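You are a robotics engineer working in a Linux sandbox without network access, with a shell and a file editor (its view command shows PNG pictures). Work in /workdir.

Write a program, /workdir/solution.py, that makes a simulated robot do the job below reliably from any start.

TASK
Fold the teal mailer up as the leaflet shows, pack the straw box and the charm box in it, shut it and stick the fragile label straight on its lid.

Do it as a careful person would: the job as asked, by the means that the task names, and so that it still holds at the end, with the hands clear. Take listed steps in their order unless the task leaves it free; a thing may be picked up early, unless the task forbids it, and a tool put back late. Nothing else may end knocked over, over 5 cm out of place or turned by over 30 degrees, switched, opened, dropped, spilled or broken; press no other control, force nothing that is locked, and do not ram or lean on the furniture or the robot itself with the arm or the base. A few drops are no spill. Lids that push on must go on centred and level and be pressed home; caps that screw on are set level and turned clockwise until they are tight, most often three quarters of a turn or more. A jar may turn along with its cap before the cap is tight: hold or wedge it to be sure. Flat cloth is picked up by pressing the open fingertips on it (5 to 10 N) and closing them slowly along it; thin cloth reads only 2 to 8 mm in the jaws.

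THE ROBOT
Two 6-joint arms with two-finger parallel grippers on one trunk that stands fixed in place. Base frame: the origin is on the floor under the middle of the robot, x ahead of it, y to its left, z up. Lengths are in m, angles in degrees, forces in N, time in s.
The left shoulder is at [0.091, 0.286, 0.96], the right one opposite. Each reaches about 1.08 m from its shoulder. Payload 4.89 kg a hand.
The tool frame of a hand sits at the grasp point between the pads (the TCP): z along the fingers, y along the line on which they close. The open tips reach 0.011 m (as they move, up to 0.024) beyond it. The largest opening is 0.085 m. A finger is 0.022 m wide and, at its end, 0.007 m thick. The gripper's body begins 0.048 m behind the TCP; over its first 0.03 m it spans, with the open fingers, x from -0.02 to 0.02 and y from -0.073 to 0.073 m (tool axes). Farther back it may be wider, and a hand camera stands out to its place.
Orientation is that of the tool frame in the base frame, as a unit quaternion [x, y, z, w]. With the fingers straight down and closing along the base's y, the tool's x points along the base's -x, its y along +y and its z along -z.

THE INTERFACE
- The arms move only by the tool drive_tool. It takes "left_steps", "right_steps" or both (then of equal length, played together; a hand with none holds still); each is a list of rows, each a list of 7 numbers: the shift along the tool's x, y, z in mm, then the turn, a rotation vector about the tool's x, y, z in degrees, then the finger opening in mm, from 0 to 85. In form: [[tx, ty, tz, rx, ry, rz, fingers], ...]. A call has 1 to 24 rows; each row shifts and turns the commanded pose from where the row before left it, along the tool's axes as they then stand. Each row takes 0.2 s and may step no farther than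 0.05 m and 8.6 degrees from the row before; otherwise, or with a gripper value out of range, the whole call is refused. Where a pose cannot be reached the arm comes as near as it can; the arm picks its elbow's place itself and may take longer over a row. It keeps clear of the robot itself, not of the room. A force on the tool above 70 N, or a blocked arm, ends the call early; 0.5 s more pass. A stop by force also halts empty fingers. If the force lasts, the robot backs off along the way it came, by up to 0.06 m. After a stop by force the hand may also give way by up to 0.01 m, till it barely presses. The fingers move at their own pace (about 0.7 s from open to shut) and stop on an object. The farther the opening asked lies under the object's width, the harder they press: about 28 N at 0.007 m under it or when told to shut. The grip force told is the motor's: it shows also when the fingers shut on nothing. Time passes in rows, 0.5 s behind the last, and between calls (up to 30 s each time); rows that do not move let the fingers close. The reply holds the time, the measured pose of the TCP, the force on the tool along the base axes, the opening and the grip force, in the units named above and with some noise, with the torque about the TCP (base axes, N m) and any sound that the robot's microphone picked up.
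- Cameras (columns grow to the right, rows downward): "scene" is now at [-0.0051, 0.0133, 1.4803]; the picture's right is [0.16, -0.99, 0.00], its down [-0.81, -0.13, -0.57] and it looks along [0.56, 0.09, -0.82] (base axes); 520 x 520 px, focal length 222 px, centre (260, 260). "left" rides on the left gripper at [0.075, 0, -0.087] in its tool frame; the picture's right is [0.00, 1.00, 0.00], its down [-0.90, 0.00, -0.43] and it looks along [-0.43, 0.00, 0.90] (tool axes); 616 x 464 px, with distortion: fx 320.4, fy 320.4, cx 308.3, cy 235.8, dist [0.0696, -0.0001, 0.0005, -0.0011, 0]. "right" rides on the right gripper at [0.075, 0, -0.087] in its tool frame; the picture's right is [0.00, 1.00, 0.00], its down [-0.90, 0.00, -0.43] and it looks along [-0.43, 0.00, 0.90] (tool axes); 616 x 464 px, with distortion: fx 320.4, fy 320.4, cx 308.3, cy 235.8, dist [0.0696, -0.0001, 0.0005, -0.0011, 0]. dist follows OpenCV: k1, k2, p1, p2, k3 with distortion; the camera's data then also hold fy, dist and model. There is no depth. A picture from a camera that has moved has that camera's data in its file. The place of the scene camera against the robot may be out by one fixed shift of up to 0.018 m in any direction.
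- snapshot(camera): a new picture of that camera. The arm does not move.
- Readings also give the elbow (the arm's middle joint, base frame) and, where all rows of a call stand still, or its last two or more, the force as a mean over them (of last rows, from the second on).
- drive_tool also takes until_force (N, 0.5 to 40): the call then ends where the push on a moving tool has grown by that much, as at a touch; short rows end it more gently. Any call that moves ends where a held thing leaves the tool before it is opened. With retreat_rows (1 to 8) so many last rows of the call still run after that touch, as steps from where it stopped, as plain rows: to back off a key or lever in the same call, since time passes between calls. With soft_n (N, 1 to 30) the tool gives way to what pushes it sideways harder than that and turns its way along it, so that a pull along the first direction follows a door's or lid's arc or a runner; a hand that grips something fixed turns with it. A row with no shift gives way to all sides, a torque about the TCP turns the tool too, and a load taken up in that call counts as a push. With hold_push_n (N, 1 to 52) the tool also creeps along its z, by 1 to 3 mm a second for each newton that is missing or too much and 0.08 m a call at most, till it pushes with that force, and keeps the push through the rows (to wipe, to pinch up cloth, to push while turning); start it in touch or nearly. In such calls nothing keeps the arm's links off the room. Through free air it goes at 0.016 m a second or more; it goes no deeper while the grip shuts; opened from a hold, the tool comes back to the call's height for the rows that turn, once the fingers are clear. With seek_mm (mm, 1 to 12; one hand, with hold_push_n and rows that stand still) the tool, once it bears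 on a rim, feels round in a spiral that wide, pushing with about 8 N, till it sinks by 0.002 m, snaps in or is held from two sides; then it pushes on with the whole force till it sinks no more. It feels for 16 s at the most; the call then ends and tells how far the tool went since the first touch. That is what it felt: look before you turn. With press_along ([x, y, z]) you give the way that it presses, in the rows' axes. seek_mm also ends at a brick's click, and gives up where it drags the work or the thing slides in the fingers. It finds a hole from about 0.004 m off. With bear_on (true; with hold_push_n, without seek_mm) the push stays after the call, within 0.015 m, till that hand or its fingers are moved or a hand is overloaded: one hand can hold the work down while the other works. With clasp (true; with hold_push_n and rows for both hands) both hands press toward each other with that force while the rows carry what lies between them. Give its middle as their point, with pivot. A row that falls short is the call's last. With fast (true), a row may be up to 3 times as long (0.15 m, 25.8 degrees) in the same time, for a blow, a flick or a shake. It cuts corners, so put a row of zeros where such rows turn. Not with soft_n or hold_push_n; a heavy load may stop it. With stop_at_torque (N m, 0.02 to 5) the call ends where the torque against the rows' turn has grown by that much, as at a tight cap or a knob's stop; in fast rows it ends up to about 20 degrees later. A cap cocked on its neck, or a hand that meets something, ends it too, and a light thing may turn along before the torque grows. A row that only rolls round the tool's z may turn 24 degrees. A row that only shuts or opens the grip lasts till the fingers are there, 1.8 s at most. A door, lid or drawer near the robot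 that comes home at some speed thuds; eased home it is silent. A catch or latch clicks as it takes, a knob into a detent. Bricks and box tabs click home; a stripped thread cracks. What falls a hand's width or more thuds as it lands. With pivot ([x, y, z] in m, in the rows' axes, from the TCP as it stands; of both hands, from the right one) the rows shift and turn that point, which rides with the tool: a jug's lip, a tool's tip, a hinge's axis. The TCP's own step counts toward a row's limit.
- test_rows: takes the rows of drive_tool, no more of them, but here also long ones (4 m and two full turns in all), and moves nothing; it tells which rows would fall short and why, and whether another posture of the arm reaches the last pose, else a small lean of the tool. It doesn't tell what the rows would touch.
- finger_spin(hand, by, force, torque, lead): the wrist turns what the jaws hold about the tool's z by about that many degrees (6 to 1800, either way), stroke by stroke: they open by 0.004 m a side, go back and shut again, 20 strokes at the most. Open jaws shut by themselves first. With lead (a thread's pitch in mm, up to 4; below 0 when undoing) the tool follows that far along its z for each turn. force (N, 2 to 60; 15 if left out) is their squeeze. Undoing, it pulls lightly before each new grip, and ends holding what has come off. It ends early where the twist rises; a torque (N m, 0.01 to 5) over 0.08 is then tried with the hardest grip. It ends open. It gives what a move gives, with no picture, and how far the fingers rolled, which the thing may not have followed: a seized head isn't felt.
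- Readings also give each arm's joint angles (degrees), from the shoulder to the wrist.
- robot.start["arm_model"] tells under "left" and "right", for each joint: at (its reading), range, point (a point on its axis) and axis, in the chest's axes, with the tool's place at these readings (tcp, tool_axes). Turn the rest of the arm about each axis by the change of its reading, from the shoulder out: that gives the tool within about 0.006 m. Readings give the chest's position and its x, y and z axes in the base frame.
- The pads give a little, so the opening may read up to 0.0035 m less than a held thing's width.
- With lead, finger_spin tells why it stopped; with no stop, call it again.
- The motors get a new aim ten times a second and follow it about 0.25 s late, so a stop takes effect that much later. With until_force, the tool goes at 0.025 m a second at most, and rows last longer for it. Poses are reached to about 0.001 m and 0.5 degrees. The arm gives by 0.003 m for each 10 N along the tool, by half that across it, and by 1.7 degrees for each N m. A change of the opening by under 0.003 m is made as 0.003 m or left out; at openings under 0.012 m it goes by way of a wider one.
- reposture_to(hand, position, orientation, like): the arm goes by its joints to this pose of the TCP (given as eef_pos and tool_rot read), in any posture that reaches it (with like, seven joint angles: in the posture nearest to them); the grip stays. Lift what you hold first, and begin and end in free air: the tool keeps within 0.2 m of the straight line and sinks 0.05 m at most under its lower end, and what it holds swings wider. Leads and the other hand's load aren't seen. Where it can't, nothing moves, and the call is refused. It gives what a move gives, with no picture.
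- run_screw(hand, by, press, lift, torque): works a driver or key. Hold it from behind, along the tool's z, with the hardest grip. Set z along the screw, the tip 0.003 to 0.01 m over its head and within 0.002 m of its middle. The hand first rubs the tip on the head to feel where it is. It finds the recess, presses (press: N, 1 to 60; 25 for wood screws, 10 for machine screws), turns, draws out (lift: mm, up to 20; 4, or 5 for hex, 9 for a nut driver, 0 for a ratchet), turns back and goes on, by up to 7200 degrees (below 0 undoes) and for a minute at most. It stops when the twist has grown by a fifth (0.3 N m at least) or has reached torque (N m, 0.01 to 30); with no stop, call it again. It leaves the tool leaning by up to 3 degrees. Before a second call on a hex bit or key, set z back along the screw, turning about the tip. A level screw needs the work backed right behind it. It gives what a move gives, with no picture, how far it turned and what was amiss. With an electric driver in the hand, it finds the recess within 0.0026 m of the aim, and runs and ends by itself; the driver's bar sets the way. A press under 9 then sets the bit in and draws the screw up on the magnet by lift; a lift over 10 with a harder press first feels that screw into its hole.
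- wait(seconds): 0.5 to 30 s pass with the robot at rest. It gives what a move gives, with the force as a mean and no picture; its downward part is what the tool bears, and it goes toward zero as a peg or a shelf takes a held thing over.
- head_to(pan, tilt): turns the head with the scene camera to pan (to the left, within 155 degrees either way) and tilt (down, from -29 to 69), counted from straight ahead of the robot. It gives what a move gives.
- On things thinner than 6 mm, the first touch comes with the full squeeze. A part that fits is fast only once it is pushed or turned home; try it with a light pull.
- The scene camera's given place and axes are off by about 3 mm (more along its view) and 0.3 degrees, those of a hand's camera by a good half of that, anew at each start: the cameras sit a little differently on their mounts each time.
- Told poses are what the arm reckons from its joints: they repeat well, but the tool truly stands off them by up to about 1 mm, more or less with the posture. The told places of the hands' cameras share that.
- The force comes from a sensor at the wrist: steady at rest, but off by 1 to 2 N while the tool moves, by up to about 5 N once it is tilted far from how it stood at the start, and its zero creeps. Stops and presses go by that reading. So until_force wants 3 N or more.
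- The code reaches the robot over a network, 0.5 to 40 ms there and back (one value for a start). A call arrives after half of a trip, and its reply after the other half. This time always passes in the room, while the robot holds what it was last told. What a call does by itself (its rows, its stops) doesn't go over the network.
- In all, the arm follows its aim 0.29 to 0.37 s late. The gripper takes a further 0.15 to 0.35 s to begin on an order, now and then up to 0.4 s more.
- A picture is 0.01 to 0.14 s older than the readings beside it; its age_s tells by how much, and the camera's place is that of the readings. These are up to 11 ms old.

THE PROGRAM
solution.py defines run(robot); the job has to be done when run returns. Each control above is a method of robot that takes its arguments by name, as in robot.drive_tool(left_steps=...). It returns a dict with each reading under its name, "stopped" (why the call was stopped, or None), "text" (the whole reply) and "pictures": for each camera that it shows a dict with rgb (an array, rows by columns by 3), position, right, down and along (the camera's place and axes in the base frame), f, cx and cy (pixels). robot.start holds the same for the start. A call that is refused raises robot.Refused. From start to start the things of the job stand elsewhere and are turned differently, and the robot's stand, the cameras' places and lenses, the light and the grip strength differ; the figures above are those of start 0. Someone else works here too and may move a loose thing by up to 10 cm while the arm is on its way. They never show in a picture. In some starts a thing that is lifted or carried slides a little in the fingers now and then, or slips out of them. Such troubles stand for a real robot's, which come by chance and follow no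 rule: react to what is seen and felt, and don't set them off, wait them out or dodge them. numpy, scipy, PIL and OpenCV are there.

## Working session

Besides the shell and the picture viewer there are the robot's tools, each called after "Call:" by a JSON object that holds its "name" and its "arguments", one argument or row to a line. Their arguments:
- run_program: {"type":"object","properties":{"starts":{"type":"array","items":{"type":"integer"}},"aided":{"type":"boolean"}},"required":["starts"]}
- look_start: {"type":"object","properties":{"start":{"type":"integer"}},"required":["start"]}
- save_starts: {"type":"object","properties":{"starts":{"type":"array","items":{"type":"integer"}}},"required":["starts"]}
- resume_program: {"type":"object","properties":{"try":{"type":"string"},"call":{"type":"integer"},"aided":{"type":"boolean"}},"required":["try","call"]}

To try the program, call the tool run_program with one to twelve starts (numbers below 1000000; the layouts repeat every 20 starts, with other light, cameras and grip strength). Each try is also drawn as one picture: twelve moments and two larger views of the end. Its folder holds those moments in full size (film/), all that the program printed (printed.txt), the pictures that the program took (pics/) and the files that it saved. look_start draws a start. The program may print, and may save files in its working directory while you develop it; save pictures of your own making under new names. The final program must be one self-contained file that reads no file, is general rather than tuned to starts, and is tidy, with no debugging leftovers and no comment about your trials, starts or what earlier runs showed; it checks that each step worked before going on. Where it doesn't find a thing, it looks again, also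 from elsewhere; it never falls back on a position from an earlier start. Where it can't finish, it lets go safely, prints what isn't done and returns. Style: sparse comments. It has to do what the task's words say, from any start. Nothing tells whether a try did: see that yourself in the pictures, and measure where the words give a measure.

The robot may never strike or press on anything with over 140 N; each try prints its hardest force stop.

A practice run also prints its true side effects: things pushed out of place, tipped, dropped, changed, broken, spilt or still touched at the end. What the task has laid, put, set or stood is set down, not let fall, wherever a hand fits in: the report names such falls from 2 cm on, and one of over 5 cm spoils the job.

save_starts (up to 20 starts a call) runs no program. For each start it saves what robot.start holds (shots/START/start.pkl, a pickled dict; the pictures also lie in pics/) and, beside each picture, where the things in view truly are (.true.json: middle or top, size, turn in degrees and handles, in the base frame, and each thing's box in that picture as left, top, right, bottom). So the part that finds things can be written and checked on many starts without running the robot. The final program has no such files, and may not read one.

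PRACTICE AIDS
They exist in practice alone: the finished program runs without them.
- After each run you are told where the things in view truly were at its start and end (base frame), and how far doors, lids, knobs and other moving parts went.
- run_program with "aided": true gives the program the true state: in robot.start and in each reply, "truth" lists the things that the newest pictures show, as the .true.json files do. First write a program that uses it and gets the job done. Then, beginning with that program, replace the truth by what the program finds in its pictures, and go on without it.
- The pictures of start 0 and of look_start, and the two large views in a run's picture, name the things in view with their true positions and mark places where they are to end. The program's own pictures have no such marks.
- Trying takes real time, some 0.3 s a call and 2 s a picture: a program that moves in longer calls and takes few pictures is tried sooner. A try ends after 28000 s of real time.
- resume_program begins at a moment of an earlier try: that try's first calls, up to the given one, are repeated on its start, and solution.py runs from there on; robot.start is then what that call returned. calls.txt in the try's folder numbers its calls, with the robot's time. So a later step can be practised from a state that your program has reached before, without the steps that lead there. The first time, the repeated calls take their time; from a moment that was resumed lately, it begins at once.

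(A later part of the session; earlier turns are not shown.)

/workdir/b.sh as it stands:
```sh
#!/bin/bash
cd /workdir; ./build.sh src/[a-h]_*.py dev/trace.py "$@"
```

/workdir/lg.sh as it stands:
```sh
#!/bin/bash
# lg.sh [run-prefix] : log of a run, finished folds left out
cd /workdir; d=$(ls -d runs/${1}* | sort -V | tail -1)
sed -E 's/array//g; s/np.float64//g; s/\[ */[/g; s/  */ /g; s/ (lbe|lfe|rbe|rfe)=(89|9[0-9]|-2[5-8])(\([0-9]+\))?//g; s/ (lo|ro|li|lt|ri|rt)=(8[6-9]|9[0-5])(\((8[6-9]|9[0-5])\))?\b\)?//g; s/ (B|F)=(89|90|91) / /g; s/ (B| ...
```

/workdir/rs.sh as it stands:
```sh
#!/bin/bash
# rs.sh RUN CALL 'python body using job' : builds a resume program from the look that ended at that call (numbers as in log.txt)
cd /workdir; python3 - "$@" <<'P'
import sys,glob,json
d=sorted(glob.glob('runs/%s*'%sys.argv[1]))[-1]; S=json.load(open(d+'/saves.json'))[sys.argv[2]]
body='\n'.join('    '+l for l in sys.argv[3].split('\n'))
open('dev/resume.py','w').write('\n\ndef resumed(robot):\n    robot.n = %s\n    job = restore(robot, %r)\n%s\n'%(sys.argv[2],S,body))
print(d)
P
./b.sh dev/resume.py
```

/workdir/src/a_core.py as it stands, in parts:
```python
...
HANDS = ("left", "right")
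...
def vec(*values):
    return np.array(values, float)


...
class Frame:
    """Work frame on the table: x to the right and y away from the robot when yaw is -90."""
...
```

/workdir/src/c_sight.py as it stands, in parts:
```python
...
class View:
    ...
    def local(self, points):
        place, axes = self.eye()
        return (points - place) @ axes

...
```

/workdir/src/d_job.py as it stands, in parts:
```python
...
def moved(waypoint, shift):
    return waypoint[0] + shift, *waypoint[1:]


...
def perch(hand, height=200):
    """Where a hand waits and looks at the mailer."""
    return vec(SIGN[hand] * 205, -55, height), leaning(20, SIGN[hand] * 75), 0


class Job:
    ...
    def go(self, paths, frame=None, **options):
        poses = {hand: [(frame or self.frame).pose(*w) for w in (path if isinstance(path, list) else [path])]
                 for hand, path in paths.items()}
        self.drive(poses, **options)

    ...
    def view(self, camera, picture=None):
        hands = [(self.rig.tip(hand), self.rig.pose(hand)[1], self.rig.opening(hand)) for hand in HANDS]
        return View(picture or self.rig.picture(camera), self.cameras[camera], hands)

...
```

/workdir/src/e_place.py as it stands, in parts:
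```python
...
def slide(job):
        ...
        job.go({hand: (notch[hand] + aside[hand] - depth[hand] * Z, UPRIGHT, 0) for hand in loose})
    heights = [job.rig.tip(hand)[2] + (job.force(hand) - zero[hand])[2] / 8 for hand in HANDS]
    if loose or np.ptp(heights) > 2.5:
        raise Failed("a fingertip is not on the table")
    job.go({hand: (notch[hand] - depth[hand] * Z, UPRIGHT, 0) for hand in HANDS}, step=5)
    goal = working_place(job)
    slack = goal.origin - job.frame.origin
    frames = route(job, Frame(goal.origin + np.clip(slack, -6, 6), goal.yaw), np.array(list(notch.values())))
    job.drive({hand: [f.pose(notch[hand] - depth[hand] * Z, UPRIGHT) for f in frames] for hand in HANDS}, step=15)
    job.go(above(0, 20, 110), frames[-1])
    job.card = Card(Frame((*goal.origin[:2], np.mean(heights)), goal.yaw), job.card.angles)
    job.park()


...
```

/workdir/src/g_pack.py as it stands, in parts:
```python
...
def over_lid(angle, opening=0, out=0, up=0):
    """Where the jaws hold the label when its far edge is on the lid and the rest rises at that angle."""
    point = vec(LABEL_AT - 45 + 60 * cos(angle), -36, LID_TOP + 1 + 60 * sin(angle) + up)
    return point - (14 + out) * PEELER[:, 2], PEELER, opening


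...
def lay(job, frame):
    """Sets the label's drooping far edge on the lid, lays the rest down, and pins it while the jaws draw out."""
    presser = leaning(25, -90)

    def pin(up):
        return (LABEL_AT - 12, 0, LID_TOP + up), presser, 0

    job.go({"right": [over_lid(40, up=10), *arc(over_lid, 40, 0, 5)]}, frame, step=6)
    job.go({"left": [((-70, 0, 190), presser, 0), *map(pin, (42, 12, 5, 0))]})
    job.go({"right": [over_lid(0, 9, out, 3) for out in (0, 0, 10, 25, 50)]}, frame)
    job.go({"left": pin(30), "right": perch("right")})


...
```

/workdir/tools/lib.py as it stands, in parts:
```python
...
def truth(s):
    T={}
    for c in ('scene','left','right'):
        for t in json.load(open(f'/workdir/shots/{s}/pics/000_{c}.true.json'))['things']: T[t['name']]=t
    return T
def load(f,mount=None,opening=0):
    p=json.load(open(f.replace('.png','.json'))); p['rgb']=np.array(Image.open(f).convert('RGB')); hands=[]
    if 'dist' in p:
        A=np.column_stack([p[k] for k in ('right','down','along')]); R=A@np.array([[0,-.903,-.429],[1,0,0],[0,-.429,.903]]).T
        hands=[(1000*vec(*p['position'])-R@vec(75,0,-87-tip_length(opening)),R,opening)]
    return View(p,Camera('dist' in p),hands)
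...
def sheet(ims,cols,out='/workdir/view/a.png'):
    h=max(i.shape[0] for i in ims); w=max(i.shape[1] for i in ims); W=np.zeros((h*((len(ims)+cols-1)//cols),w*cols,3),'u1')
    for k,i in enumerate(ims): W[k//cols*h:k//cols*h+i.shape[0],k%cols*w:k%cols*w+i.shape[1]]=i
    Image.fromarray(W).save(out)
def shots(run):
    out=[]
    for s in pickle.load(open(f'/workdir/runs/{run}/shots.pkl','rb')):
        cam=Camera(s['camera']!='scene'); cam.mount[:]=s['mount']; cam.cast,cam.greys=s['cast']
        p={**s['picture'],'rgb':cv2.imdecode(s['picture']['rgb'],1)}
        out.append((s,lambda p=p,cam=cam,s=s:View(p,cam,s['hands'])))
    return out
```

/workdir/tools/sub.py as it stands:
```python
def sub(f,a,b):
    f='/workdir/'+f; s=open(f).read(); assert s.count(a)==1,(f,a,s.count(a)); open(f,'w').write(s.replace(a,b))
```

Call:
{"name": "resume_program", "arguments": {
  "try": "093_start113",
  "call": 25,
  "aided": true
}}

```text
start 113: the program ran to its end; ended at 48 s after 12 calls; force stops 2, the hardest at 70 N; side effects: none; picture: runs/094_start113/film.png
truly, at the start (base frame, m): teal mailer middle [0.644, -0.022, 0.741], turned -159.0 degrees; straw box middle [0.623, 0.331, 0.749], turned -102.0 degrees; teal mailer inside top [0.646, -0.026, 0.743], turned -159.0 degrees; charm box middle [0.733, 0.28, 0.75], turned -75.0 degrees; fragile label middle [0.693, -0.417, 0.815], turned -81.0 degrees; teal mailer right lid wing middle [0.6, -0.25, 0.741], turned to 0.0 degrees (shut 90.0, open 0.0); teal mailer right back ear middle [0.552, -0.161, 0.741], turned to 0.0 degrees (shut 90.0, open 0.0); teal mailer lid middle [0.713, -0.206, 0.741], turned to 0.0 degrees (shut 90.0, open 0.0); teal mailer back wall middle [0.679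, -0.115, 0.741], turned to -0.0 degrees (shut 90.0, open 0.0); teal mailer tuck flap middle [0.746, -0.294, 0.741], turned to -0.0 degrees (shut 90.0, open 0.0); label feeder middle [0.73, -0.411, 0.777], turned -81.0 degrees; teal mailer right outer wall middle [0.512, -0.072, 0.741], turned to -0.0 degrees (shut 90.0, open 0.0); teal mailer right wall top middle [0.479, -0.085, 0.741], turned to -0.0 degrees (shut 90.0, open 0.0); teal mailer right inner wall middle [0.446, -0.097, 0.741], turned to -0.0 degrees (shut 90.0, open 0.0); teal mailer left lid wing middle [0.828, -0.165, 0.741], turned to 0.0 degrees (shut 90.0, open 0.0); teal mailer left back ear middle [0.805, -0.066, 0.741], turned to 0.0 degrees (shut 90.0, open 0.0)
truly, at the end (base frame, m): teal mailer middle [0.544, -0.02, 0.741], turned -120.0 degrees; straw box middle [0.623, 0.331, 0.749], turned -102.0 degrees; teal mailer inside top [0.548, -0.022, 0.743], turned -120.0 degrees; charm box middle [0.733, 0.28, 0.75], turned -75.0 degrees; fragile label middle [0.693, -0.417, 0.815], turned -81.0 degrees; teal mailer right back ear middle [0.56, -0.186, 0.742], turned to 0.0 degrees (shut 90.0, open 0.0); teal mailer left front ear middle [0.528, 0.146, 0.742], turned to -0.0 degrees (shut 90.0, open 0.0); teal mailer left wall top middle [0.634, 0.133, 0.742], turned to 0.0 degrees (shut 90.0, open 0.0); teal mailer left inner wall middle [0.652, 0.163, 0.742], turned to 0.0 degrees (shut 90.0, open 0.0); teal mailer right wall top middle [0.455, -0.173, 0.742], turned to 0.0 degrees (shut 90.0, open 0.0); teal mailer left outer wall middle [0.616, 0.102, 0.741], turned to -0.0 degrees (shut 90.0, open 0.0); teal mailer right outer wall middle [0.473, -0.142, 0.742], turned to 0.0 degrees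 (shut 90.0, open 0.0); teal mailer right inner wall middle [0.437, -0.203, 0.742], turned to 0.0 degrees (shut 90.0, open 0.0); teal mailer right lid wing middle [0.654, -0.225, 0.742], turned to 0.0 degrees (shut 90.0, open 0.0); teal mailer back wall middle [0.63, -0.07, 0.741], turned to -0.0 degrees (shut 90.0, open 0.0); teal mailer front wall middle [0.459, 0.03, 0.742], turned to 0.0 degrees (shut 90.0, open 0.0)
truly, parts that move: teal mailer right lid wing turns from 90 (shut) to 0 (open) degrees: 0 at the start, 0 to 0 on the way, 0 at the end; teal mailer right back ear turns from 90 (shut) to 0 (open) degrees: 0 at the start, 0 to 0 on the way, 0 at the end; teal mailer lid turns from 90 (shut) to 0 (open) degrees: 0 at the start, 0 to 0 on the way, -0 at the end; teal mailer back wall turns from 90 (shut) to 0 (open) degrees: -0 at the start, -0 to -0 on the way, -0 at the end; teal mailer tuck flap turns from 90 (shut) to 0 (open) degrees: -0 at the start, -0 to -0 on the way, -0 at the end; teal mailer right outer wall turns from 90 (shut) to 0 (open) degrees: -0 at the start, -0 to -0 on the way, 0 at the end; teal mailer right wall top turns from 90 (shut) to 0 (open) degrees: -0 at the start, -0 to -0 on the way, 0 at the end; teal mailer right inner wall turns from 90 (shut) to 0 (open) degrees: -0 at the start, -0 to -0 on the way, 0 at the end
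clock: 47.8
left_eef_pos: [0.5649, 0.1737, 0.7643]
left_tool_rot: [0.25, 0.968, 0.003, 0.002]
left_ft_force: [0.2, -0.2, 0.6]
left_moment: [0.02, 0.03, 0.01]
left_gripper_width: 0.0
left_gripper_force: 17.0
left_joint angles: [12.3, 30.8, 0.0, 113.8, 144.8, 90.3, -16.6]
left_elbow: [0.271, 0.367, 1.325]
right_eef_pos: [0.532, -0.2144, 0.7641]
right_tool_rot: [0.252, 0.968, -0.003, -0.003]
right_ft_force: [-0.3, 0.0, 0.5]
right_moment: [-0.03, -0.11, 0.0]
right_gripper_width: 0.0
right_gripper_force: 17.0
right_joint angles: [8.5, 26.8, 0.0, 121.2, 147.5, 90.1, 37.7]
right_elbow: [0.249, -0.3851, 1.339]
left joints allow a turn about the tool's z of: [150.0, -190.0]
right joints allow a turn about the tool's z of: [130.0, -210.0]
chest position: [-0.0002, -0.0001, 0.96]
chest axes: [[1.0, 0.0, 0.0002], [0.0, 1.0, 0.0], [-0.0002, 0.0, 1.0]]
head pan, tilt: [-2.8, 52.4]
stops so far: 2, the hardest at 70 N
stopped in row 3 (right hand): the force on the tool passed its limit at 70 N (the readings are from after the stop); the commanded pose is now the measured one
FAILED stopped in row 3 (right hand): the force on the tool passed its limit at 70 N (the readings are from after the stop); the commanded pose is now the measured one at call 37
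```

```bash
cd /workdir; ./rs.sh 093_start113 25 'd0 = job.drive
def drive(poses, **o):
    if o.get("step") != 15: return d0(poses, **o)
    st = job.rig._steps(poses, 3, 8)
    for k in range(1, 30):
        ok = job.rig.move({h: st[h][k] for h in st})
        r = job.rig.reply
        print(k, ok, *[(np.round(job.rig.tip(h), 1), np.round(job.rig.force(h)), np.round(100 * vec(*r[h + "_moment"]))) for h in HANDS], file=_log)
        if not ok: break
    raise Failed("end")
job.drive = drive
slide(job)'
```

```text
runs/093_start113
```

Call:
{"name": "resume_program", "arguments": {
  "try": "093_start113",
  "call": 25,
  "aided": true
}}

```text
start 113: the program ran to its end; ended at 72 s after 40 calls; force stops 0; side effects: order box left front ear is still touched; order box right back ear is still touched; order box left side is still touched; picture: runs/095_start113/film.png
truly, at the start (base frame, m): teal mailer middle [0.644, -0.022, 0.741], turned -159.0 degrees; straw box middle [0.623, 0.331, 0.749], turned -102.0 degrees; teal mailer inside top [0.646, -0.026, 0.743], turned -159.0 degrees; charm box middle [0.733, 0.28, 0.75], turned -75.0 degrees; fragile label middle [0.693, -0.417, 0.815], turned -81.0 degrees; teal mailer right lid wing middle [0.6, -0.25, 0.741], turned to 0.0 degrees (shut 90.0, open 0.0); teal mailer right back ear middle [0.552, -0.161, 0.741], turned to 0.0 degrees (shut 90.0, open 0.0); teal mailer lid middle [0.713, -0.206, 0.741], turned to 0.0 degrees (shut 90.0, open 0.0); teal mailer back wall middle [0.679, -0.115, 0.741], turned to -0.0 degrees (shut 90.0, open 0.0); teal mailer tuck flap middle [0.746, -0.294, 0.741], turned to -0.0 degrees (shut 90.0, open 0.0); label feeder middle [0.73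, -0.411, 0.777], turned -81.0 degrees; teal mailer right outer wall middle [0.512, -0.072, 0.741], turned to -0.0 degrees (shut 90.0, open 0.0); teal mailer right wall top middle [0.479, -0.085, 0.741], turned to -0.0 degrees (shut 90.0, open 0.0); teal mailer right inner wall middle [0.446, -0.097, 0.741], turned to -0.0 degrees (shut 90.0, open 0.0); teal mailer left lid wing middle [0.828, -0.165, 0.741], turned to 0.0 degrees (shut 90.0, open 0.0); teal mailer left back ear middle [0.805, -0.066, 0.741], turned to 0.0 degrees (shut 90.0, open 0.0)
truly, at the end (base frame, m): teal mailer middle [0.559, -0.027, 0.742], turned -105.0 degrees; straw box middle [0.623, 0.331, 0.749], turned -102.0 degrees; teal mailer inside top [0.563, -0.028, 0.743], turned -105.0 degrees; charm box middle [0.733, 0.28, 0.75], turned -75.0 degrees; fragile label middle [0.693, -0.417, 0.815], turned -81.0 degrees; teal mailer right back ear middle [0.619, -0.182, 0.742], turned to 0.0 degrees (shut 90.0, open 0.0); teal mailer left front ear middle [0.5, 0.129, 0.742], turned to -0.0 degrees (shut 90.0, open 0.0); teal mailer left wall top middle [0.605, 0.144, 0.742], turned to 0.0 degrees (shut 90.0, open 0.0); teal mailer left outer wall middle [0.596, 0.11, 0.742], turned to -0.0 degrees (shut 90.0, open 0.0); teal mailer left inner wall middle [0.615, 0.178, 0.742], turned to 0.0 degrees (shut 90.0, open 0.0); teal mailer right wall top middle [0.513, -0.197, 0.742], turned to 0.0 degrees (shut 90.0, open 0.0); teal mailer right outer wall middle [0.523, -0.163, 0.742], turned to 0.0 degrees (shut 90.0, open 0.0); teal mailer right inner wall middle [0.504, -0.231, 0.742], turned to -0.0 degrees (shut 90.0, open 0.0); teal mailer right lid wing middle [0.719, -0.195, 0.742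], turned to 0.0 degrees (shut 90.0, open 0.0); teal mailer back wall middle [0.655, -0.052, 0.742], turned to -0.0 degrees (shut 90.0, open 0.0); teal mailer front wall middle [0.464, -0.001, 0.742], turned to 0.0 degrees (shut 90.0, open 0.0)
truly, parts that move: teal mailer right lid wing turns from 90 (shut) to 0 (open) degrees: 0 at the start, 0 to 0 on the way, 0 at the end; teal mailer right back ear turns from 90 (shut) to 0 (open) degrees: 0 at the start, 0 to 0.1 on the way, 0 at the end; teal mailer lid turns from 90 (shut) to 0 (open) degrees: 0 at the start, 0 to 0 on the way, 0 at the end; teal mailer back wall turns from 90 (shut) to 0 (open) degrees: -0 at the start, -0 to -0 on the way, -0 at the end; teal mailer tuck flap turns from 90 (shut) to 0 (open) degrees: -0 at the start, -0 to -0 on the way, -0 at the end; teal mailer right outer wall turns from 90 (shut) to 0 (open) degrees: -0 at the start, -0 to -0 on the way, 0 at the end; teal mailer right wall top turns from 90 (shut) to 0 (open) degrees: -0 at the start, -0 to -0 on the way, 0 at the end; teal mailer right inner wall turns from 90 (shut) to 0 (open) degrees: -0 at the start, -0 to -0 on the way, -0 at the end
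FAILED end at call 65
```

```bash
cd /workdir; ./lg.sh 095 | grep -E "True|False|>>" | cut -c1-170
```

```text
1 True (([568.5, 174.4, 739.8]), ([1., 1., 3.]), ([4., 5., -2.])) (([524.1, -212.8, 739.7]), ([-3., 0., 4.]), ([-8., -9., -2.]))
2 True (([567.7, 173.8, 739.8]), ([2., 1., 5.]), ([13., -1., -3.])) (([527.3, -213.6, 739.7]), ([-3., 0., 4.]), ([-7., -4., -2.]))
3 True (([566.7, 173.7, 739.8]), ([3., -1., 5.]), ([12., 0., 0.])) (([530.4, -214.4, 739.7]), ([-2., 1., 3.]), ([-4., 0., 1.]))
4 True (([564.3, 173.9, 739.8]), ([2., -0., 3.]), ([11., 14., 0.])) (([533.2, -214.4, 739.7]), ([-3., 0., 4.]), ([-10., -7., -1.]))
5 True (([563.6, 173.3, 739.6]), ([3., 1., 5.]), ([9., 8., -3.])) (([536.7, -215.4, 739.8]), ([-2., 1., 5.]), ([-6., -3., -1.]))
6 True (([561.7, 173.4, 739.8]), ([2., -0., 4.]), ([8., 9., -1.])) (([539.1, -215.7, 739.8]), ([-3., 0., 5.]), ([-9., -3., 0.]))
7 True (([560.9, 173.1, 739.7]), ([3., 1., 5.]), ([16., 5., -1.])) (([541.9, -216. , 739.8]), ([-3., 0., 3.]), ([-9., -7., 0.]))
8 True (([558.9, 172.8, 740. ]), ([2., -0., 5.]), ([13., -9., -3.])) (([545.1, -216.3, 739.7]), ([-3., 1., 2.]), ([-8., -17., -2.]))
9 True (([557.7, 172.4, 739.9]), ([2., 1., 5.]), ([15., -5., -2.])) (([548.3, -216.6, 739.8]), ([-3., -0., 3.]), ([-1., -13., -1.]))
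10 True (([556.3, 172.5, 739.7]), ([2., 2., 6.]), ([11., -6., -4.])) (([551.2, -217. , 739.9]), ([-3., -1., 4.]), ([-12., -7., -3.]))
11 True (([554.8, 172.1, 740. ]), ([2., 1., 5.]), ([6., -4., -1.])) (([553.3, -217. , 739.8]), ([-4., -0., 5.]), ([-11., -8., -1.]))
12 True (([552.7, 171.7, 739.8]), ([2., 1., 4.]), ([-5., 2., -2.])) (([557.2, -217.4, 739.8]), ([-2., 0., 4.]), ([-5., -8., -2.]))
13 True (([551.5, 170.8, 739.9]), ([2., 2., 6.]), ([2., -3., -1.])) (([560.2, -217.9, 739.9]), ([-3., 0., 4.]), ([-10., -9., -2.]))
14 True (([550.2, 170.8, 739.7]), ([2., 1., 6.]), ([6., 2., -3.])) (([563.2, -218.3, 739.7]), ([-3., 0., 3.]), ([-3., -3., -3.]))
15 True (([549. , 170.2, 739.6]), ([2., 2., 6.]), ([3., -3., -2.])) (([565.6, -218.4, 739.7]), ([-3., -0., 4.]), ([-5., -9., -2.]))
16 True (([546.6, 170.1, 739.8]), ([1., 0., 5.]), ([18., -5., -3.])) (([568.7, -218.6, 739.7]), ([-2., -0., 3.]), ([-3., -8., -3.]))
17 True (([545.5, 169.4, 739.8]), ([2., 1., 6.]), ([15., -7., -2.])) (([572. , -218.9, 739.7]), ([-3., -0., 3.]), ([-5., -11., -1.]))
18 True (([543.5, 168.4, 739.8]), ([2., 0., 6.]), ([13., 3., -2.])) (([574.8, -219. , 739.6]), ([-3., -0., 4.]), ([-4., -12., -1.]))
19 True (([542., 168., 740.]), ([3., -0., 6.]), ([12., 4., -2.])) (([576.8, -219.2, 739.8]), ([-3., 1., 4.]), ([-12., -9., -1.]))
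20 True (([541. , 167.8, 740. ]), ([2., 1., 6.]), ([17., 1., -3.])) (([580.7, -219.6, 739.6]), ([-3., 0., 4.]), ([-6., -10., -1.]))
21 True (([539.7, 167.3, 739.7]), ([3., 1., 6.]), ([15., 4., -1.])) (([583.5, -219.8, 739.6]), ([-3., 0., 4.]), ([-7., -11., -1.]))
22 True (([538.6, 166.7, 739.9]), ([2., 2., 6.]), ([17., 9., -6.])) (([586.3, -219.7, 739.6]), ([-2., 0., 3.]), ([-5., -6., -1.]))
23 True (([537.2, 166. , 739.7]), ([3., 1., 5.]), ([12., 11., -3.])) (([588.8, -219.5, 739.7]), ([-3., 0., 4.]), ([-13., -10., -2.]))
24 True (([535.4, 165.3, 739.7]), ([3., 2., 6.]), ([15., 6., -4.])) (([592.3, -219.6, 739.7]), ([-2., 0., 3.]), ([-10., -9., -1.]))
25 True (([534.3, 164.8, 739.9]), ([3., 2., 6.]), ([9., 8., -4.])) (([595.5, -219.4, 739.6]), ([-3., -0., 3.]), ([-4., -4., -1.]))
26 True (([532.6, 164. , 739.8]), ([2., 1., 6.]), ([14., 0., -3.])) (([598.2, -219.5, 739.8]), ([-3., -1., 4.]), ([-14., -16., -3.]))
27 True (([531.5, 163.7, 739.8]), ([3., 2., 6.]), ([13., 4., -4.])) (([600.7, -219.6, 739.9]), ([-3., -0., 4.]), ([-7., -8., -2.]))
28 True (([529.8, 162.9, 739.8]), ([2., 2., 6.]), ([10., -1., -4.])) (([604. , -219.1, 739.8]), ([-2., 0., 4.]), ([-10., -7., -1.]))
29 True (([528.2, 162.1, 739.8]), ([2., 3., 6.]), ([8., 5., -4.])) (([607. , -219.4, 739.8]), ([-3., 0., 4.]), ([-9., -8., -2.]))
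```

```bash
cd /workdir; cat > /tmp/body.py <<'E'
def show(tag):
    t = robot.truth.get("fragile label"); m = robot.truth["teal mailer"]
    print(tag, "label", job.frame.local(1000 * vec(*t["centre"])), round(t["yaw"] - job.frame.yaw, 1), t.get("tilt"), "mailer", job.frame.local(1000 * vec(*m["centre"])), m["yaw"], m["tilt"], file=_log)
frame = Frame(job.frame.origin, job.frame.yaw)
for c in ("scene", "left", "right"): job.view(c)
show("now")
E
python3 - <<'E'
import json
S=json.load(open('/workdir/runs/093_start109/saves.json')); print(list(S))
E
sed -n 312,330p runs/093_start109/calls.txt | tr '\n' ';'; ls runs/093_start109/pics | tail -130 | grep png | tr '\n' ' '
```

```text
['9', '21', '52', '62', '77', '94', '106', '113', '118', '129', '136', '147', '157', '182', '196', '221', '234', '242', '255', '259', '272', '284', '293', '308', '336', '368', '400', '432']
312 620.8 s drive_tool;313 623.3 s drive_tool;314 625.6 s drive_tool;315 627.7 s drive_tool;316 632.2 s drive_tool;317 634.9 s drive_tool;318 634.9 s snapshot;319 638.6 s drive_tool;320 644.1 s drive_tool;321 645.4 s drive_tool;322 647.0 s drive_tool;323 648.5 s drive_tool;324 650.0 s drive_tool;325 651.3 s drive_tool;326 652.8 s drive_tool;327 654.3 s drive_tool;328 656.0 s drive_tool;329 658.9 s drive_tool;330 661.0 s drive_tool;303_scene.png 304_left.png 305_right.png 316_scene.png 317_left.png 318_right.png 325_scene.png 326_left.png 327_right.png 339_left.png 340_right.png 341_scene.png 342_left.png 343_right.png 345_right.png 353_left.png 367_left.png 370_scene.png 371_left.png 372_right.png 374_right.png 378_right.png 379_scene.png 381_right.png 382_scene.png 384_right.png 385_scene.png 387_right.png 388_scene.png 390_right.png 391_scene.png 400_left.png 402_scene.png 403_left.png 404_right.png 406_right.png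 410_right.png 411_scene.png 413_right.png 414_scene.png 416_right.png 417_scene.png 419_right.png 420_scene.png 422_right.png 423_scene.png 432_left.png 434_scene.png 435_left.png 436_right.png 438_right.png 442_right.png 443_scene.png 445_right.png 446_scene.png 448_right.png 449_scene.png 451_right.png 452_scene.png 454_right.png 455_scene.png 464_left.png 466_scene.png 467_left.png 468_right.png 
```

```bash
cd /workdir; ./rs.sh 093_start109 308 'robot.n = 321
job.rig.settle(*HANDS); job.rig.aim = {h: (*job.rig.aim[h][:2], 0) for h in HANDS}
def show(tag):
    for c in ("left", "right"): job.view(c)
    t = robot.truth.get("fragile label"); m = robot.truth.get("teal mailer lid")
    print(tag, "label", t and (job.frame.local(1000 * vec(*t["centre"])), round(t["yaw"] - job.frame.yaw, 1), t.get("tilt")), "lid", m and (job.frame.local(1000 * vec(*m["centre"])), m.get("yaw"), m.get("tilt")), file=_log)
show("start")
p, r, _ = job.rig.aim["right"]
for out in (0, 5, 10, 15, 20, 25, 30, 40):
    ok = job.rig.move({"right": (p + 3 * Z - (out + tip_length(9) - tip_length(0)) * r[:, 2], r, 9)}); show(out)'
```

```text
runs/093_start109
```

Call:
{"name": "resume_program", "arguments": {
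  "try": "093_start109",
  "call": 321,
  "aided": true
}}

```text
start 109: the program ran to its end; ended at 656 s after 26 calls; force stops 0; side effects: order label is still touched; picture: runs/096_start109/film.png
truly, at the start (base frame, m): teal mailer middle [0.671, 0.025, 0.741], turned -83.0 degrees; straw box middle [0.688, 0.37, 0.749], turned -77.0 degrees; teal mailer inside top [0.675, 0.026, 0.743], turned -83.0 degrees; charm box middle [0.789, 0.32, 0.75], turned -86.0 degrees; fragile label middle [0.742, -0.39, 0.815], turned -83.0 degrees; teal mailer right inner wall middle [0.696, -0.186, 0.741], turned to 0.0 degrees (shut 90.0, open 0.0); teal mailer right wall top middle [0.692, -0.151, 0.741], turned to 0.0 degrees (shut 90.0, open 0.0); teal mailer right outer wall middle [0.687, -0.115, 0.741], turned to 0.0 degrees (shut 90.0, open 0.0); teal mailer right front ear middle [0.59, -0.12, 0.741], turned to -0.0 degrees (shut 90.0, open 0.0); teal mailer left inner wall middle [0.646, 0.236, 0.741], turned to 0.0 degrees (shut 90.0, open 0.0); teal mailer left wall top middle [0.65, 0.201, 0.741], turned to 0.0 degrees (shut 90.0, open 0.0); teal mailer right back ear middle [0.784, -0.098, 0.741], turned to 0.0 degrees (shut 90.0, open 0.0); teal mailer left outer wall middle [0.655, 0.165, 0.741], turned to 0.0 degrees (shut 90.0, open 0.0); label feeder middle [0.78, -0.386, 0.777], turned -83.0 degrees; teal mailer left front ear middle [0.558, 0.148, 0.741], turned to -0.0 degrees (shut 90.0, open 0.0); teal mailer left back ear middle [0.752, 0.17, 0.741], turned to 0.0 degrees (shut 90.0, open 0.0)
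truly, at the end (base frame, m): teal mailer middle [0.626, -0.01, 0.741], turned -88.0 degrees; fragile label middle [0.625, -0.028, 0.806], turned -89.0 degrees; teal mailer lid middle [0.626, -0.01, 0.804], turned to 91.3 degrees (shut 90.0, open 0.0); teal mailer right wall top middle [0.63, -0.115, 0.806], turned to 93.1 degrees (shut 90.0, open 0.0); teal mailer right front ear middle [0.593, -0.116, 0.773], turned to 89.6 degrees (shut 90.0, open 0.0); teal mailer right lid wing middle [0.63, -0.103, 0.78], turned to 98.8 degrees (shut 90.0, open 0.0); teal mailer right inner wall middle [0.63, -0.111, 0.774], turned to 86.3 degrees (shut 90.0, open 0.0); teal mailer right outer wall middle [0.63, -0.118, 0.774], turned to 89.6 degrees (shut 90.0, open 0.0); teal mailer tuck flap middle [0.562, -0.012, 0.773], turned to 88.3 degrees (shut 90.0, open 0.0); teal mailer back wall middle [0.692, -0.007, 0.774], turned to 90.8 degrees (shut 90.0, open 0.0); teal mailer front wall middle [0.559, -0.012, 0.774], turned to 89.4 degrees (shut 90.0, open 0.0); teal mailer left wall top middle [0.621, 0.096, 0.806], turned to 91.6 degrees (shut 90.0, open 0.0); teal mailer left inner wall middle [0.621, 0.092, 0.774], turned to 87.8 degrees (shut 90.0, open 0.0); teal mailer left outer wall middle [0.621, 0.099, 0.774], turned to 89.6 degrees (shut 90.0, open 0.0); label feeder middle [0.78, -0.386, 0.777], turned -83.0 degrees
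truly, parts that move: teal mailer right inner wall turns from 90 (shut) to 0 (open) degrees: 0 at the start, 0 to 110.5 on the way, 86.3 at the end; teal mailer right wall top turns from 90 (shut) to 0 (open) degrees: 0 at the start, -0.3 to 98.8 on the way, 93.1 at the end; teal mailer right outer wall turns from 90 (shut) to 0 (open) degrees: 0 at the start, -0.1 to 90.6 on the way, 89.6 at the end; teal mailer right front ear turns from 90 (shut) to 0 (open) degrees: -0 at the start, -8.6 to 163.2 on the way, 89.6 at the end; teal mailer left inner wall turns from 90 (shut) to 0 (open) degrees: 0 at the start, 0 to 113.8 on the way, 87.8 at the end; teal mailer left wall top turns from 90 (shut) to 0 (open) degrees: 0 at the start, 0 to 98.8 on the way, 91.6 at the end; teal mailer right back ear turns from 90 (shut) to 0 (open) degrees: 0 at the start, -60.9 to 167.6 on the way, 89.6 at the end; teal mailer left outer wall turns from 90 (shut) to 0 (open) degrees: 0 at the start, 0 to 90.5 on the way, 89.6 at the end
```

```bash
cd /workdir; ./lg.sh 096 | cut -c1-170; cat tools/lib.py | head -40
```

```text
start label (([17.2, -1.6, 73.5]), -1.3, 2) lid (([2.3, 1. , 63.5]), None, None)
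#324 resumed:1787 | l[8 1 71][3 -2 12] w0.0/29 r[45 -38 78][-1 2 0] w10.0/0 | [2 0 1] lw=98 L=91 rw=99 T=88
0 label (([18.2, -0.7, 75.5]), -1.3, 2) lid (([2.3, 1. , 63.5]), None, None)
#327 resumed:1787 | l[8 1 71][3 -1 12] w0.0/29 r[49 -38 80][0 1 0] w9.6/0 | [2 1 1] lw=98 L=91 rw=99 T=88
5 label (([18.2, -0.7, 75.5]), -1.3, 2) lid (([2.3, 1. , 63.5]), None, None)
#330 resumed:1787 | l[8 1 71][3 -1 12] w0.0/29 r[53 -39 83][-1 2 0] w9.6/0 | [2 1 1] lw=98 L=91 rw=99 T=88
10 label (([19.2, -0.7, 76.5]), -1.3, 2) lid (([2.3, 1. , 63.5]), None, None)
#333 resumed:1787 | l[8 1 71][4 -1 12] w0.0/29 r[57 -39 85][-1 1 0] w9.6/0 | [2 1 1] lw=98 L=91 rw=99 T=88
15 label (([20.2, -0.8, 65.5]), -1.3, 2) lid (([2.3, 1. , 63.5]), None, None)
#336 resumed:1787 | l[8 1 71][4 -1 12] w0.0/29 r[62 -38 87][-1 1 0] w9.6/0 | [2 1 1] lw=98 L=91 rw=99 T=88
20 label (([20.2, -0.8, 65.5]), -1.3, 2) lid (([2.3, 1. , 63.5]), None, None)
#339 resumed:1787 | l[8 1 71][3 -1 12] w0.0/29 r[67 -39 91][-1 1 0] w9.6/0 | [2 1 1] lw=98 L=91 rw=99 T=88
25 label (([20.2, -0.8, 65.5]), -1.3, 2) lid (([2.3, 1. , 63.5]), None, None)
#342 resumed:1787 | l[8 1 71][4 -1 12] w0.0/29 r[71 -39 93][-1 1 0] w9.6/0 | [2 1 1] lw=98 L=91 rw=99 T=88
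30 label (([20.2, -0.8, 65.5]), -1.3, 2) lid (([2.3, 1. , 63.5]), None, None)
#345 resumed:1787 | l[8 1 71][3 -1 12] w0.0/29 r[80 -39 98][-1 2 0] w9.6/0 | [2 1 1] lw=98 L=91 rw=99 T=88
40 label (([20.2, -0.8, 65.5]), -1.3, 2) lid (([2.3, 1. , 63.5]), None, None)
mounts [([5.3, 13.5, 1.1, -0.2, 0.1, 0. ]), ([0.6, 0.4, 1.6, 0. , 0. , 0.1]), ([-2.2, -0.4, -0.3, -0.1, -0.2, 0.1])]
import sys,json,pickle,time,glob
src=''.join(open('/workdir/src/'+f).read() for f in ('a_core.py','b_card.py','c_sight.py'))
exec(src)
from PIL import Image
np.set_printoptions(suppress=True,precision=1,linewidth=200)
def hands_of(d):
    out=[]
    for h in HANDS:
        R=Rotation.from_quat(d[h+'_tool_rot']).as_matrix(); o=1000*d[h+'_gripper_width']; out.append((1000*vec(*d[h+'_eef_pos'])+R[:,2]*tip_length(o),R,o))
    return out
def truth(s):
    T={}
    for c in ('scene','left','right'):
        for t in json.load(open(f'/workdir/shots/{s}/pics/000_{c}.true.json'))['things']: T[t['name']]=t
    return T
def load(f,mount=None,opening=0):
    p=json.load(open(f.replace('.png','.json'))); p['rgb']=np.array(Image.open(f).convert('RGB')); hands=[]
    if 'dist' in p:
        A=np.column_stack([p[k] for k in ('right','down','along')]); R=A@np.array([[0,-.903,-.429],[1,0,0],[0,-.429,.903]]).T
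        hands=[(1000*vec(*p['position'])-R@vec(75,0,-87-tip_length(opening)),R,opening)]
    return View(p,Camera('dist' in p),hands)
def draw(view,card,scale=1):
    im=np.clip(view.rgb*(0.6+0.4*view.clear[...,None]),0,255).astype('u1'); im=cv2.resize(im,None,fx=scale,fy=scale,interpolation=cv2.INTER_CUBIC)
    _,pt,px,n=card.edges(view)
    if len(px):
        ok=view.nearest_steps(pt,px,n,2)[1]
        for p,o in zip(px,ok): cv2.circle(im,tuple(int(v) for v in ((p+0.5)*scale-0.5)*16),16,(255,255,0) if o else (255,0,0),-1,cv2.LINE_AA,4)
    return im
def sheet(ims,cols,out='/workdir/view/a.png'):
    h=max(i.shape[0] for i in ims); w=max(i.shape[1] for i in ims); W=np.zeros((h*((len(ims)+cols-1)//cols),w*cols,3),'u1')
    for k,i in enumerate(ims): W[k//cols*h:k//cols*h+i.shape[0],k%cols*w:k%cols*w+i.shape[1]]=i
    Image.fromarray(W).save(out)
def shots(run):
    out=[]
    for s in pickle.load(open(f'/workdir/runs/{run}/shots.pkl','rb')):
        cam=Camera(s['camera']!='scene'); cam.mount[:]=s['mount']; cam.cast,cam.greys=s['cast']
        p={**s['picture'],'rgb':cv2.imdecode(s['picture']['rgb'],1)}
        out.append((s,lambda p=p,cam=cam,s=s:View(p,cam,s['hands'])))
    return out
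```

```bash
cd /workdir; ./rs.sh 093_start109 308 'robot.n = 322
job.rig.settle(*HANDS); job.rig.aim = {h: (*job.rig.aim[h][:2], job.rig.opening(h)) for h in HANDS}
def show(tag):
    for c in ("left", "right", "scene"): job.view(c)
    t = robot.truth.get("fragile label"); m = robot.truth.get("teal mailer lid")
    print(tag, "label", t and (job.frame.local(1000 * vec(*t["centre"])), round(t["yaw"] - job.frame.yaw, 1), t.get("tilt"), t.get("size")), "lid", m and (job.frame.local(1000 * vec(*m["centre"])), m.get("yaw"), m.get("tilt")), file=_log)
show("start")
job.rig.wait(2); show("waited")
for k in range(3):
    job.rig.move({"left": job.rig.shifted("left", 5 * Z)}); show(k)'
```

```text
runs/093_start109
```

Call:
{"name": "resume_program", "arguments": {
  "try": "093_start109",
  "call": 322,
  "aided": true
}}

```text
start 109: the program ran to its end; ended at 653 s after 19 calls; force stops 2, the hardest at 70 N; side effects: order box lid is still touched; picture: runs/097_start109/film.png
truly, at the start (base frame, m): teal mailer middle [0.671, 0.025, 0.741], turned -83.0 degrees; straw box middle [0.688, 0.37, 0.749], turned -77.0 degrees; teal mailer inside top [0.675, 0.026, 0.743], turned -83.0 degrees; charm box middle [0.789, 0.32, 0.75], turned -86.0 degrees; fragile label middle [0.742, -0.39, 0.815], turned -83.0 degrees; teal mailer right inner wall middle [0.696, -0.186, 0.741], turned to 0.0 degrees (shut 90.0, open 0.0); teal mailer right wall top middle [0.692, -0.151, 0.741], turned to 0.0 degrees (shut 90.0, open 0.0); teal mailer right outer wall middle [0.687, -0.115, 0.741], turned to 0.0 degrees (shut 90.0, open 0.0); teal mailer right front ear middle [0.59, -0.12, 0.741], turned to -0.0 degrees (shut 90.0, open 0.0); teal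 mailer left inner wall middle [0.646, 0.236, 0.741], turned to 0.0 degrees (shut 90.0, open 0.0); teal mailer left wall top middle [0.65, 0.201, 0.741], turned to 0.0 degrees (shut 90.0, open 0.0); teal mailer right back ear middle [0.784, -0.098, 0.741], turned to 0.0 degrees (shut 90.0, open 0.0); teal mailer left outer wall middle [0.655, 0.165, 0.741], turned to 0.0 degrees (shut 90.0, open 0.0); label feeder middle [0.78, -0.386, 0.777], turned -83.0 degrees; teal mailer left front ear middle [0.558, 0.148, 0.741], turned to -0.0 degrees (shut 90.0, open 0.0); teal mailer left back ear middle [0.752, 0.17, 0.741], turned to 0.0 degrees (shut 90.0, open 0.0)
truly, at the end (base frame, m): straw box middle [0.68, 0.017, 0.752], turned -104.0 degrees; teal mailer inside top [0.655, 0.021, 0.743], turned -94.0 degrees; charm box middle [0.631, 0.024, 0.753], turned -102.0 degrees; fragile label middle [0.65, -0.079, 0.824], turned 88.0 degrees; teal mailer lid middle [0.654, 0.021, 0.818], turned to 81.1 degrees (shut 90.0, open 0.0); teal mailer right wall top middle [0.643, -0.084, 0.806], turned to 93.1 degrees (shut 90.0, open 0.0); teal mailer right front ear middle [0.606, -0.081, 0.773], turned to 89.6 degrees (shut 90.0, open 0.0); teal mailer right lid wing middle [0.641, -0.076, 0.794], turned to 88.8 degrees (shut 90.0, open 0.0); teal mailer tuck flap middle [0.589, 0.026, 0.799], turned to 96.3 degrees (shut 90.0, open 0.0); teal mailer right outer wall middle [0.643, -0.087, 0.774], turned to 89.6 degrees (shut 90.0, open 0.0); teal mailer right inner wall middle [0.643, -0.08, 0.774], turned to 86.2 degrees (shut 90.0, open 0.0); teal mailer front wall middle [0.584, 0.026, 0.774], turned to 89.4 degrees (shut 90.0, open 0.0); teal mailer back wall middle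 [0.717, 0.016, 0.774], turned to 89.1 degrees (shut 90.0, open 0.0); teal mailer left outer wall middle [0.659, 0.13, 0.774], turned to 89.6 degrees (shut 90.0, open 0.0); label feeder middle [0.78, -0.386, 0.777], turned -83.0 degrees
truly, parts that move: teal mailer right inner wall turns from 90 (shut) to 0 (open) degrees: 0 at the start, 0 to 88 on the way, 86.2 at the end; teal mailer right wall top turns from 90 (shut) to 0 (open) degrees: 0 at the start, 0 to 94.4 on the way, 93.1 at the end; teal mailer right outer wall turns from 90 (shut) to 0 (open) degrees: 0 at the start, 0 to 89.7 on the way, 89.6 at the end; teal mailer right front ear turns from 90 (shut) to 0 (open) degrees: -0 at the start, -0 to 89.7 on the way, 89.6 at the end; teal mailer left inner wall turns from 90 (shut) to 0 (open) degrees: 0 at the start, 0 to 88.4 on the way, 88.4 at the end; teal mailer left wall top turns from 90 (shut) to 0 (open) degrees: 0 at the start, 0 to 91.6 on the way, 91 at the end; teal mailer right back ear turns from 90 (shut) to 0 (open) degrees: 0 at the start, 0 to 0 on the way, 0 at the end; teal mailer left outer wall turns from 90 (shut) to 0 (open) degrees: 0 at the start, 0 to 89.6 on the way, 89.6 at the end
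```

```bash
cd /workdir; ./lg.sh 097 | cut -c1-190; python3 - <<'E'
exec(open('/workdir/tools/lib.py').read())
S=shots('097_start109'); A=shots('096_start109')
ims=[cv2.imdecode(s['picture']['rgb'],1) for s,_ in (A[0],A[1],S[0],S[1],S[-3],S[-2])]
sheet(ims,2)
E
```

```text
 >> 0 stopped in row 5 (left hand): the force on the tool passed its limit at 70 N (the readings are from after the stop); the commanded pose is now the measured one
start label (([35.3, 0.6, 69.5]), 14.7, 55, [0.09, 0.09, 0.0]) lid (([-30.1, 17.3, 64.5]), None, None)
 >> 326 stopped (left hand): the force on the tool passed its limit at 70 N (the readings are from after the stop); the commanded pose is now the measured one
#326 wait | l[7 3 86][-7 -6 24] w0.0/29 r[64 -38 89][-1 2 0] w10.0/0 | [-29 27 1] -6 t0 L=82 rw=88 T=96
waited label (([70.2, 23.3, 82.5]), 165.7, 91, [0.09, 0.09, 0.0]) lid (([-28.6, 30.2, 76.5]), None, None)
#330 resumed:1787 | l[7 3 86][-4 -1 12] w0.0/29 r[64 -38 89][0 2 0] w10.0/0 | [-29 27 1] -6 t0 L=82 rw=88 T=96
0 label (([70.2, 23.3, 82.5]), 168.7, 93, [0.09, 0.09, 0.0]) lid (([-28.6, 31.2, 76.5]), None, None)
#334 resumed:1787 | l[8 3 86][-1 1 2] w0.0/29 r[64 -38 89][-1 2 0] w10.0/0 | L=82 rw=88 T=96
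1 label (([71.2, 22.2, 82.5]), 167.7, 93, [0.09, 0.09, 0.0]) lid (([-27.6, 30.2, 76.5]), None, None)
#338 resumed:1787 | l[10 2 90][0 -1 -1] w0.0/30 r[64 -38 89][-1 1 0] w10.0/0 | L=81 rw=89 T=96
2 label (([72.2, 22.2, 83.5]), 175.7, 96, [0.09, 0.09, 0.0]) lid (([-27.6, 30.2, 77.5]), None, None)
mounts [([5.3, 13.5, 1.1, -0.2, 0.1, 0. ]), ([0.6, 0.4, 1.6, 0. , 0. , 0.1]), ([-2.2, -0.4, -0.3, -0.1, -0.2, 0.1])]
```

View /workdir/view/a.png

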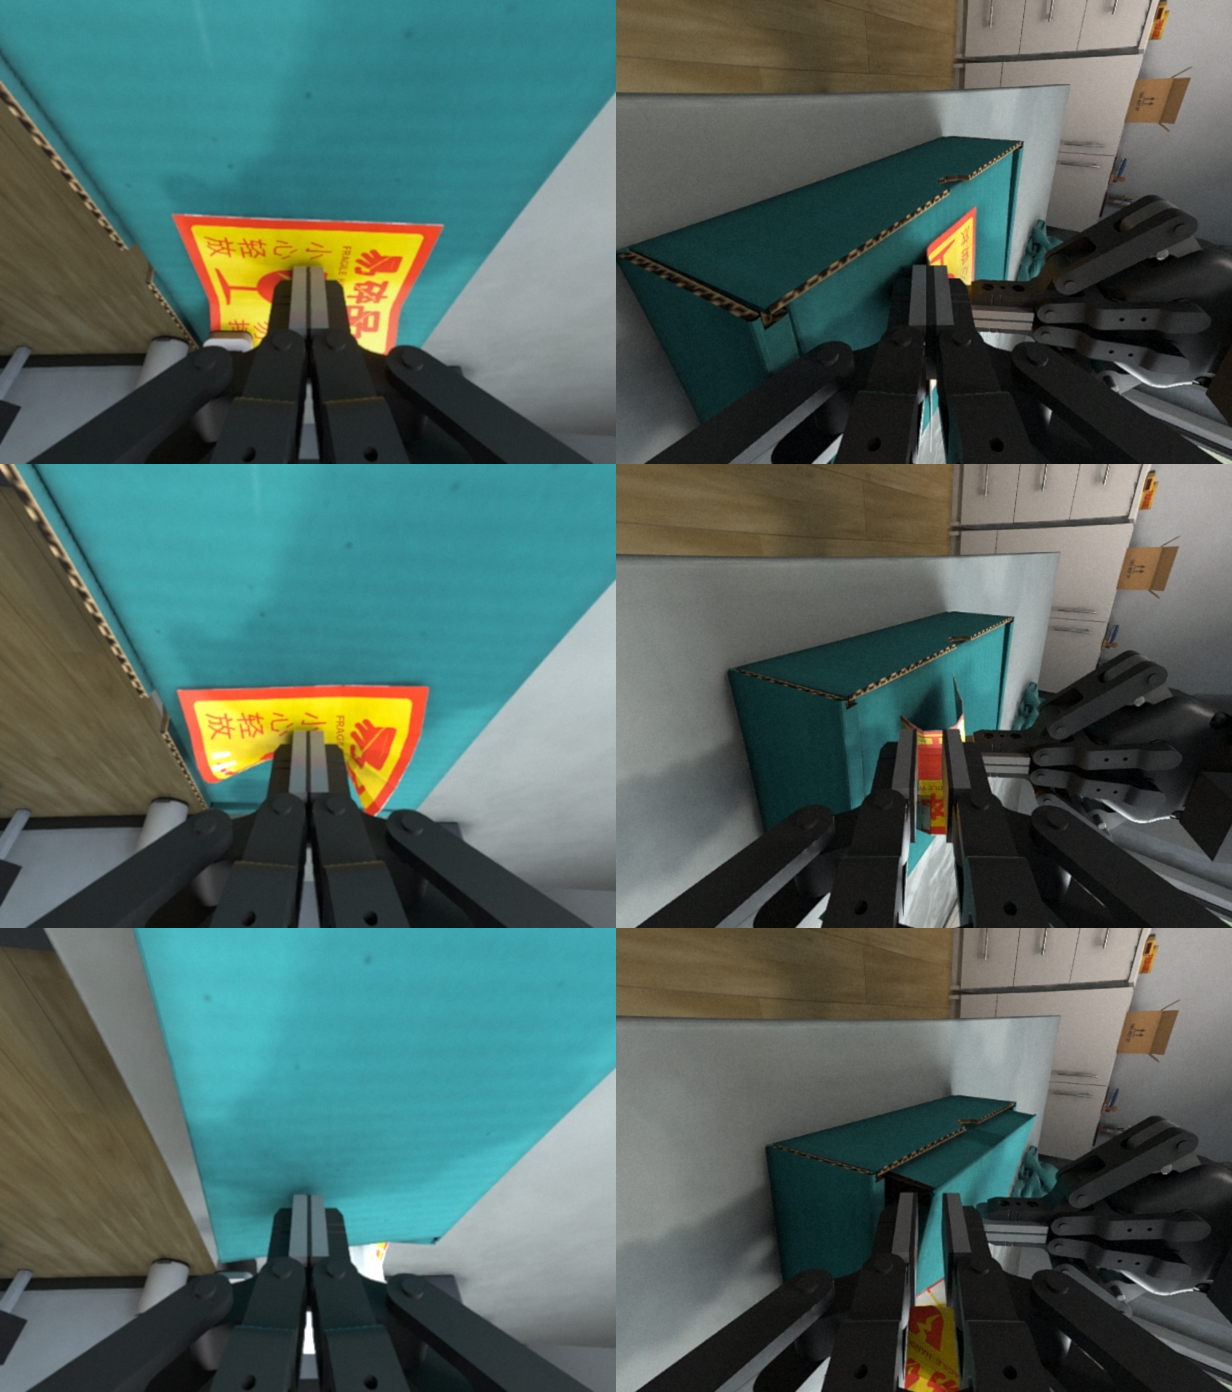

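```bash
cd /workdir; python3 - <<'E'
exec(open('tools/sub.py').read())
sub('src/e_place.py','for hand in HANDS}, step=15)','for hand in HANDS}, step=6)')
sub('src/g_pack.py','''    job.go({"right": [over_lid(0, 9, out, 3) for out in (0, 0, 10, 25, 50)]}, frame)
    job.go({"left": pin(30), "right": perch("right")})''','''    # drawn out level, the lower jaw lets the corner down instead of flicking it
    job.go({"right": [moved(over_lid(0, 9, up=3), out * X) for out in (0, 0, 0, 32)]}, frame, step=2)
    job.go({"right": over_lid(0, 9, 60, 3)}, frame)
    job.go({"left": pin(30), "right": perch("right")})''')
E
./rs.sh 093_start109 308 'g0 = job.go
def go(paths, frame=None, **o):
    if o.get("step") != 2: return g0(paths, frame, **o)
    w = paths["right"][0]
    for out in (0, 4, 8, 12, 16, 20, 24, 28, 32):
        g0({"right": moved(w, out * X)}, frame); job.view("right")
        t = robot.truth.get("fragile label"); print(out, "label", job.frame.local(1000 * vec(*t["centre"])), round(t["yaw"] - job.frame.yaw, 1), t.get("tilt"), file=_log)
job.go = go
label_lid(job)'
```

```text
runs/093_start109
```

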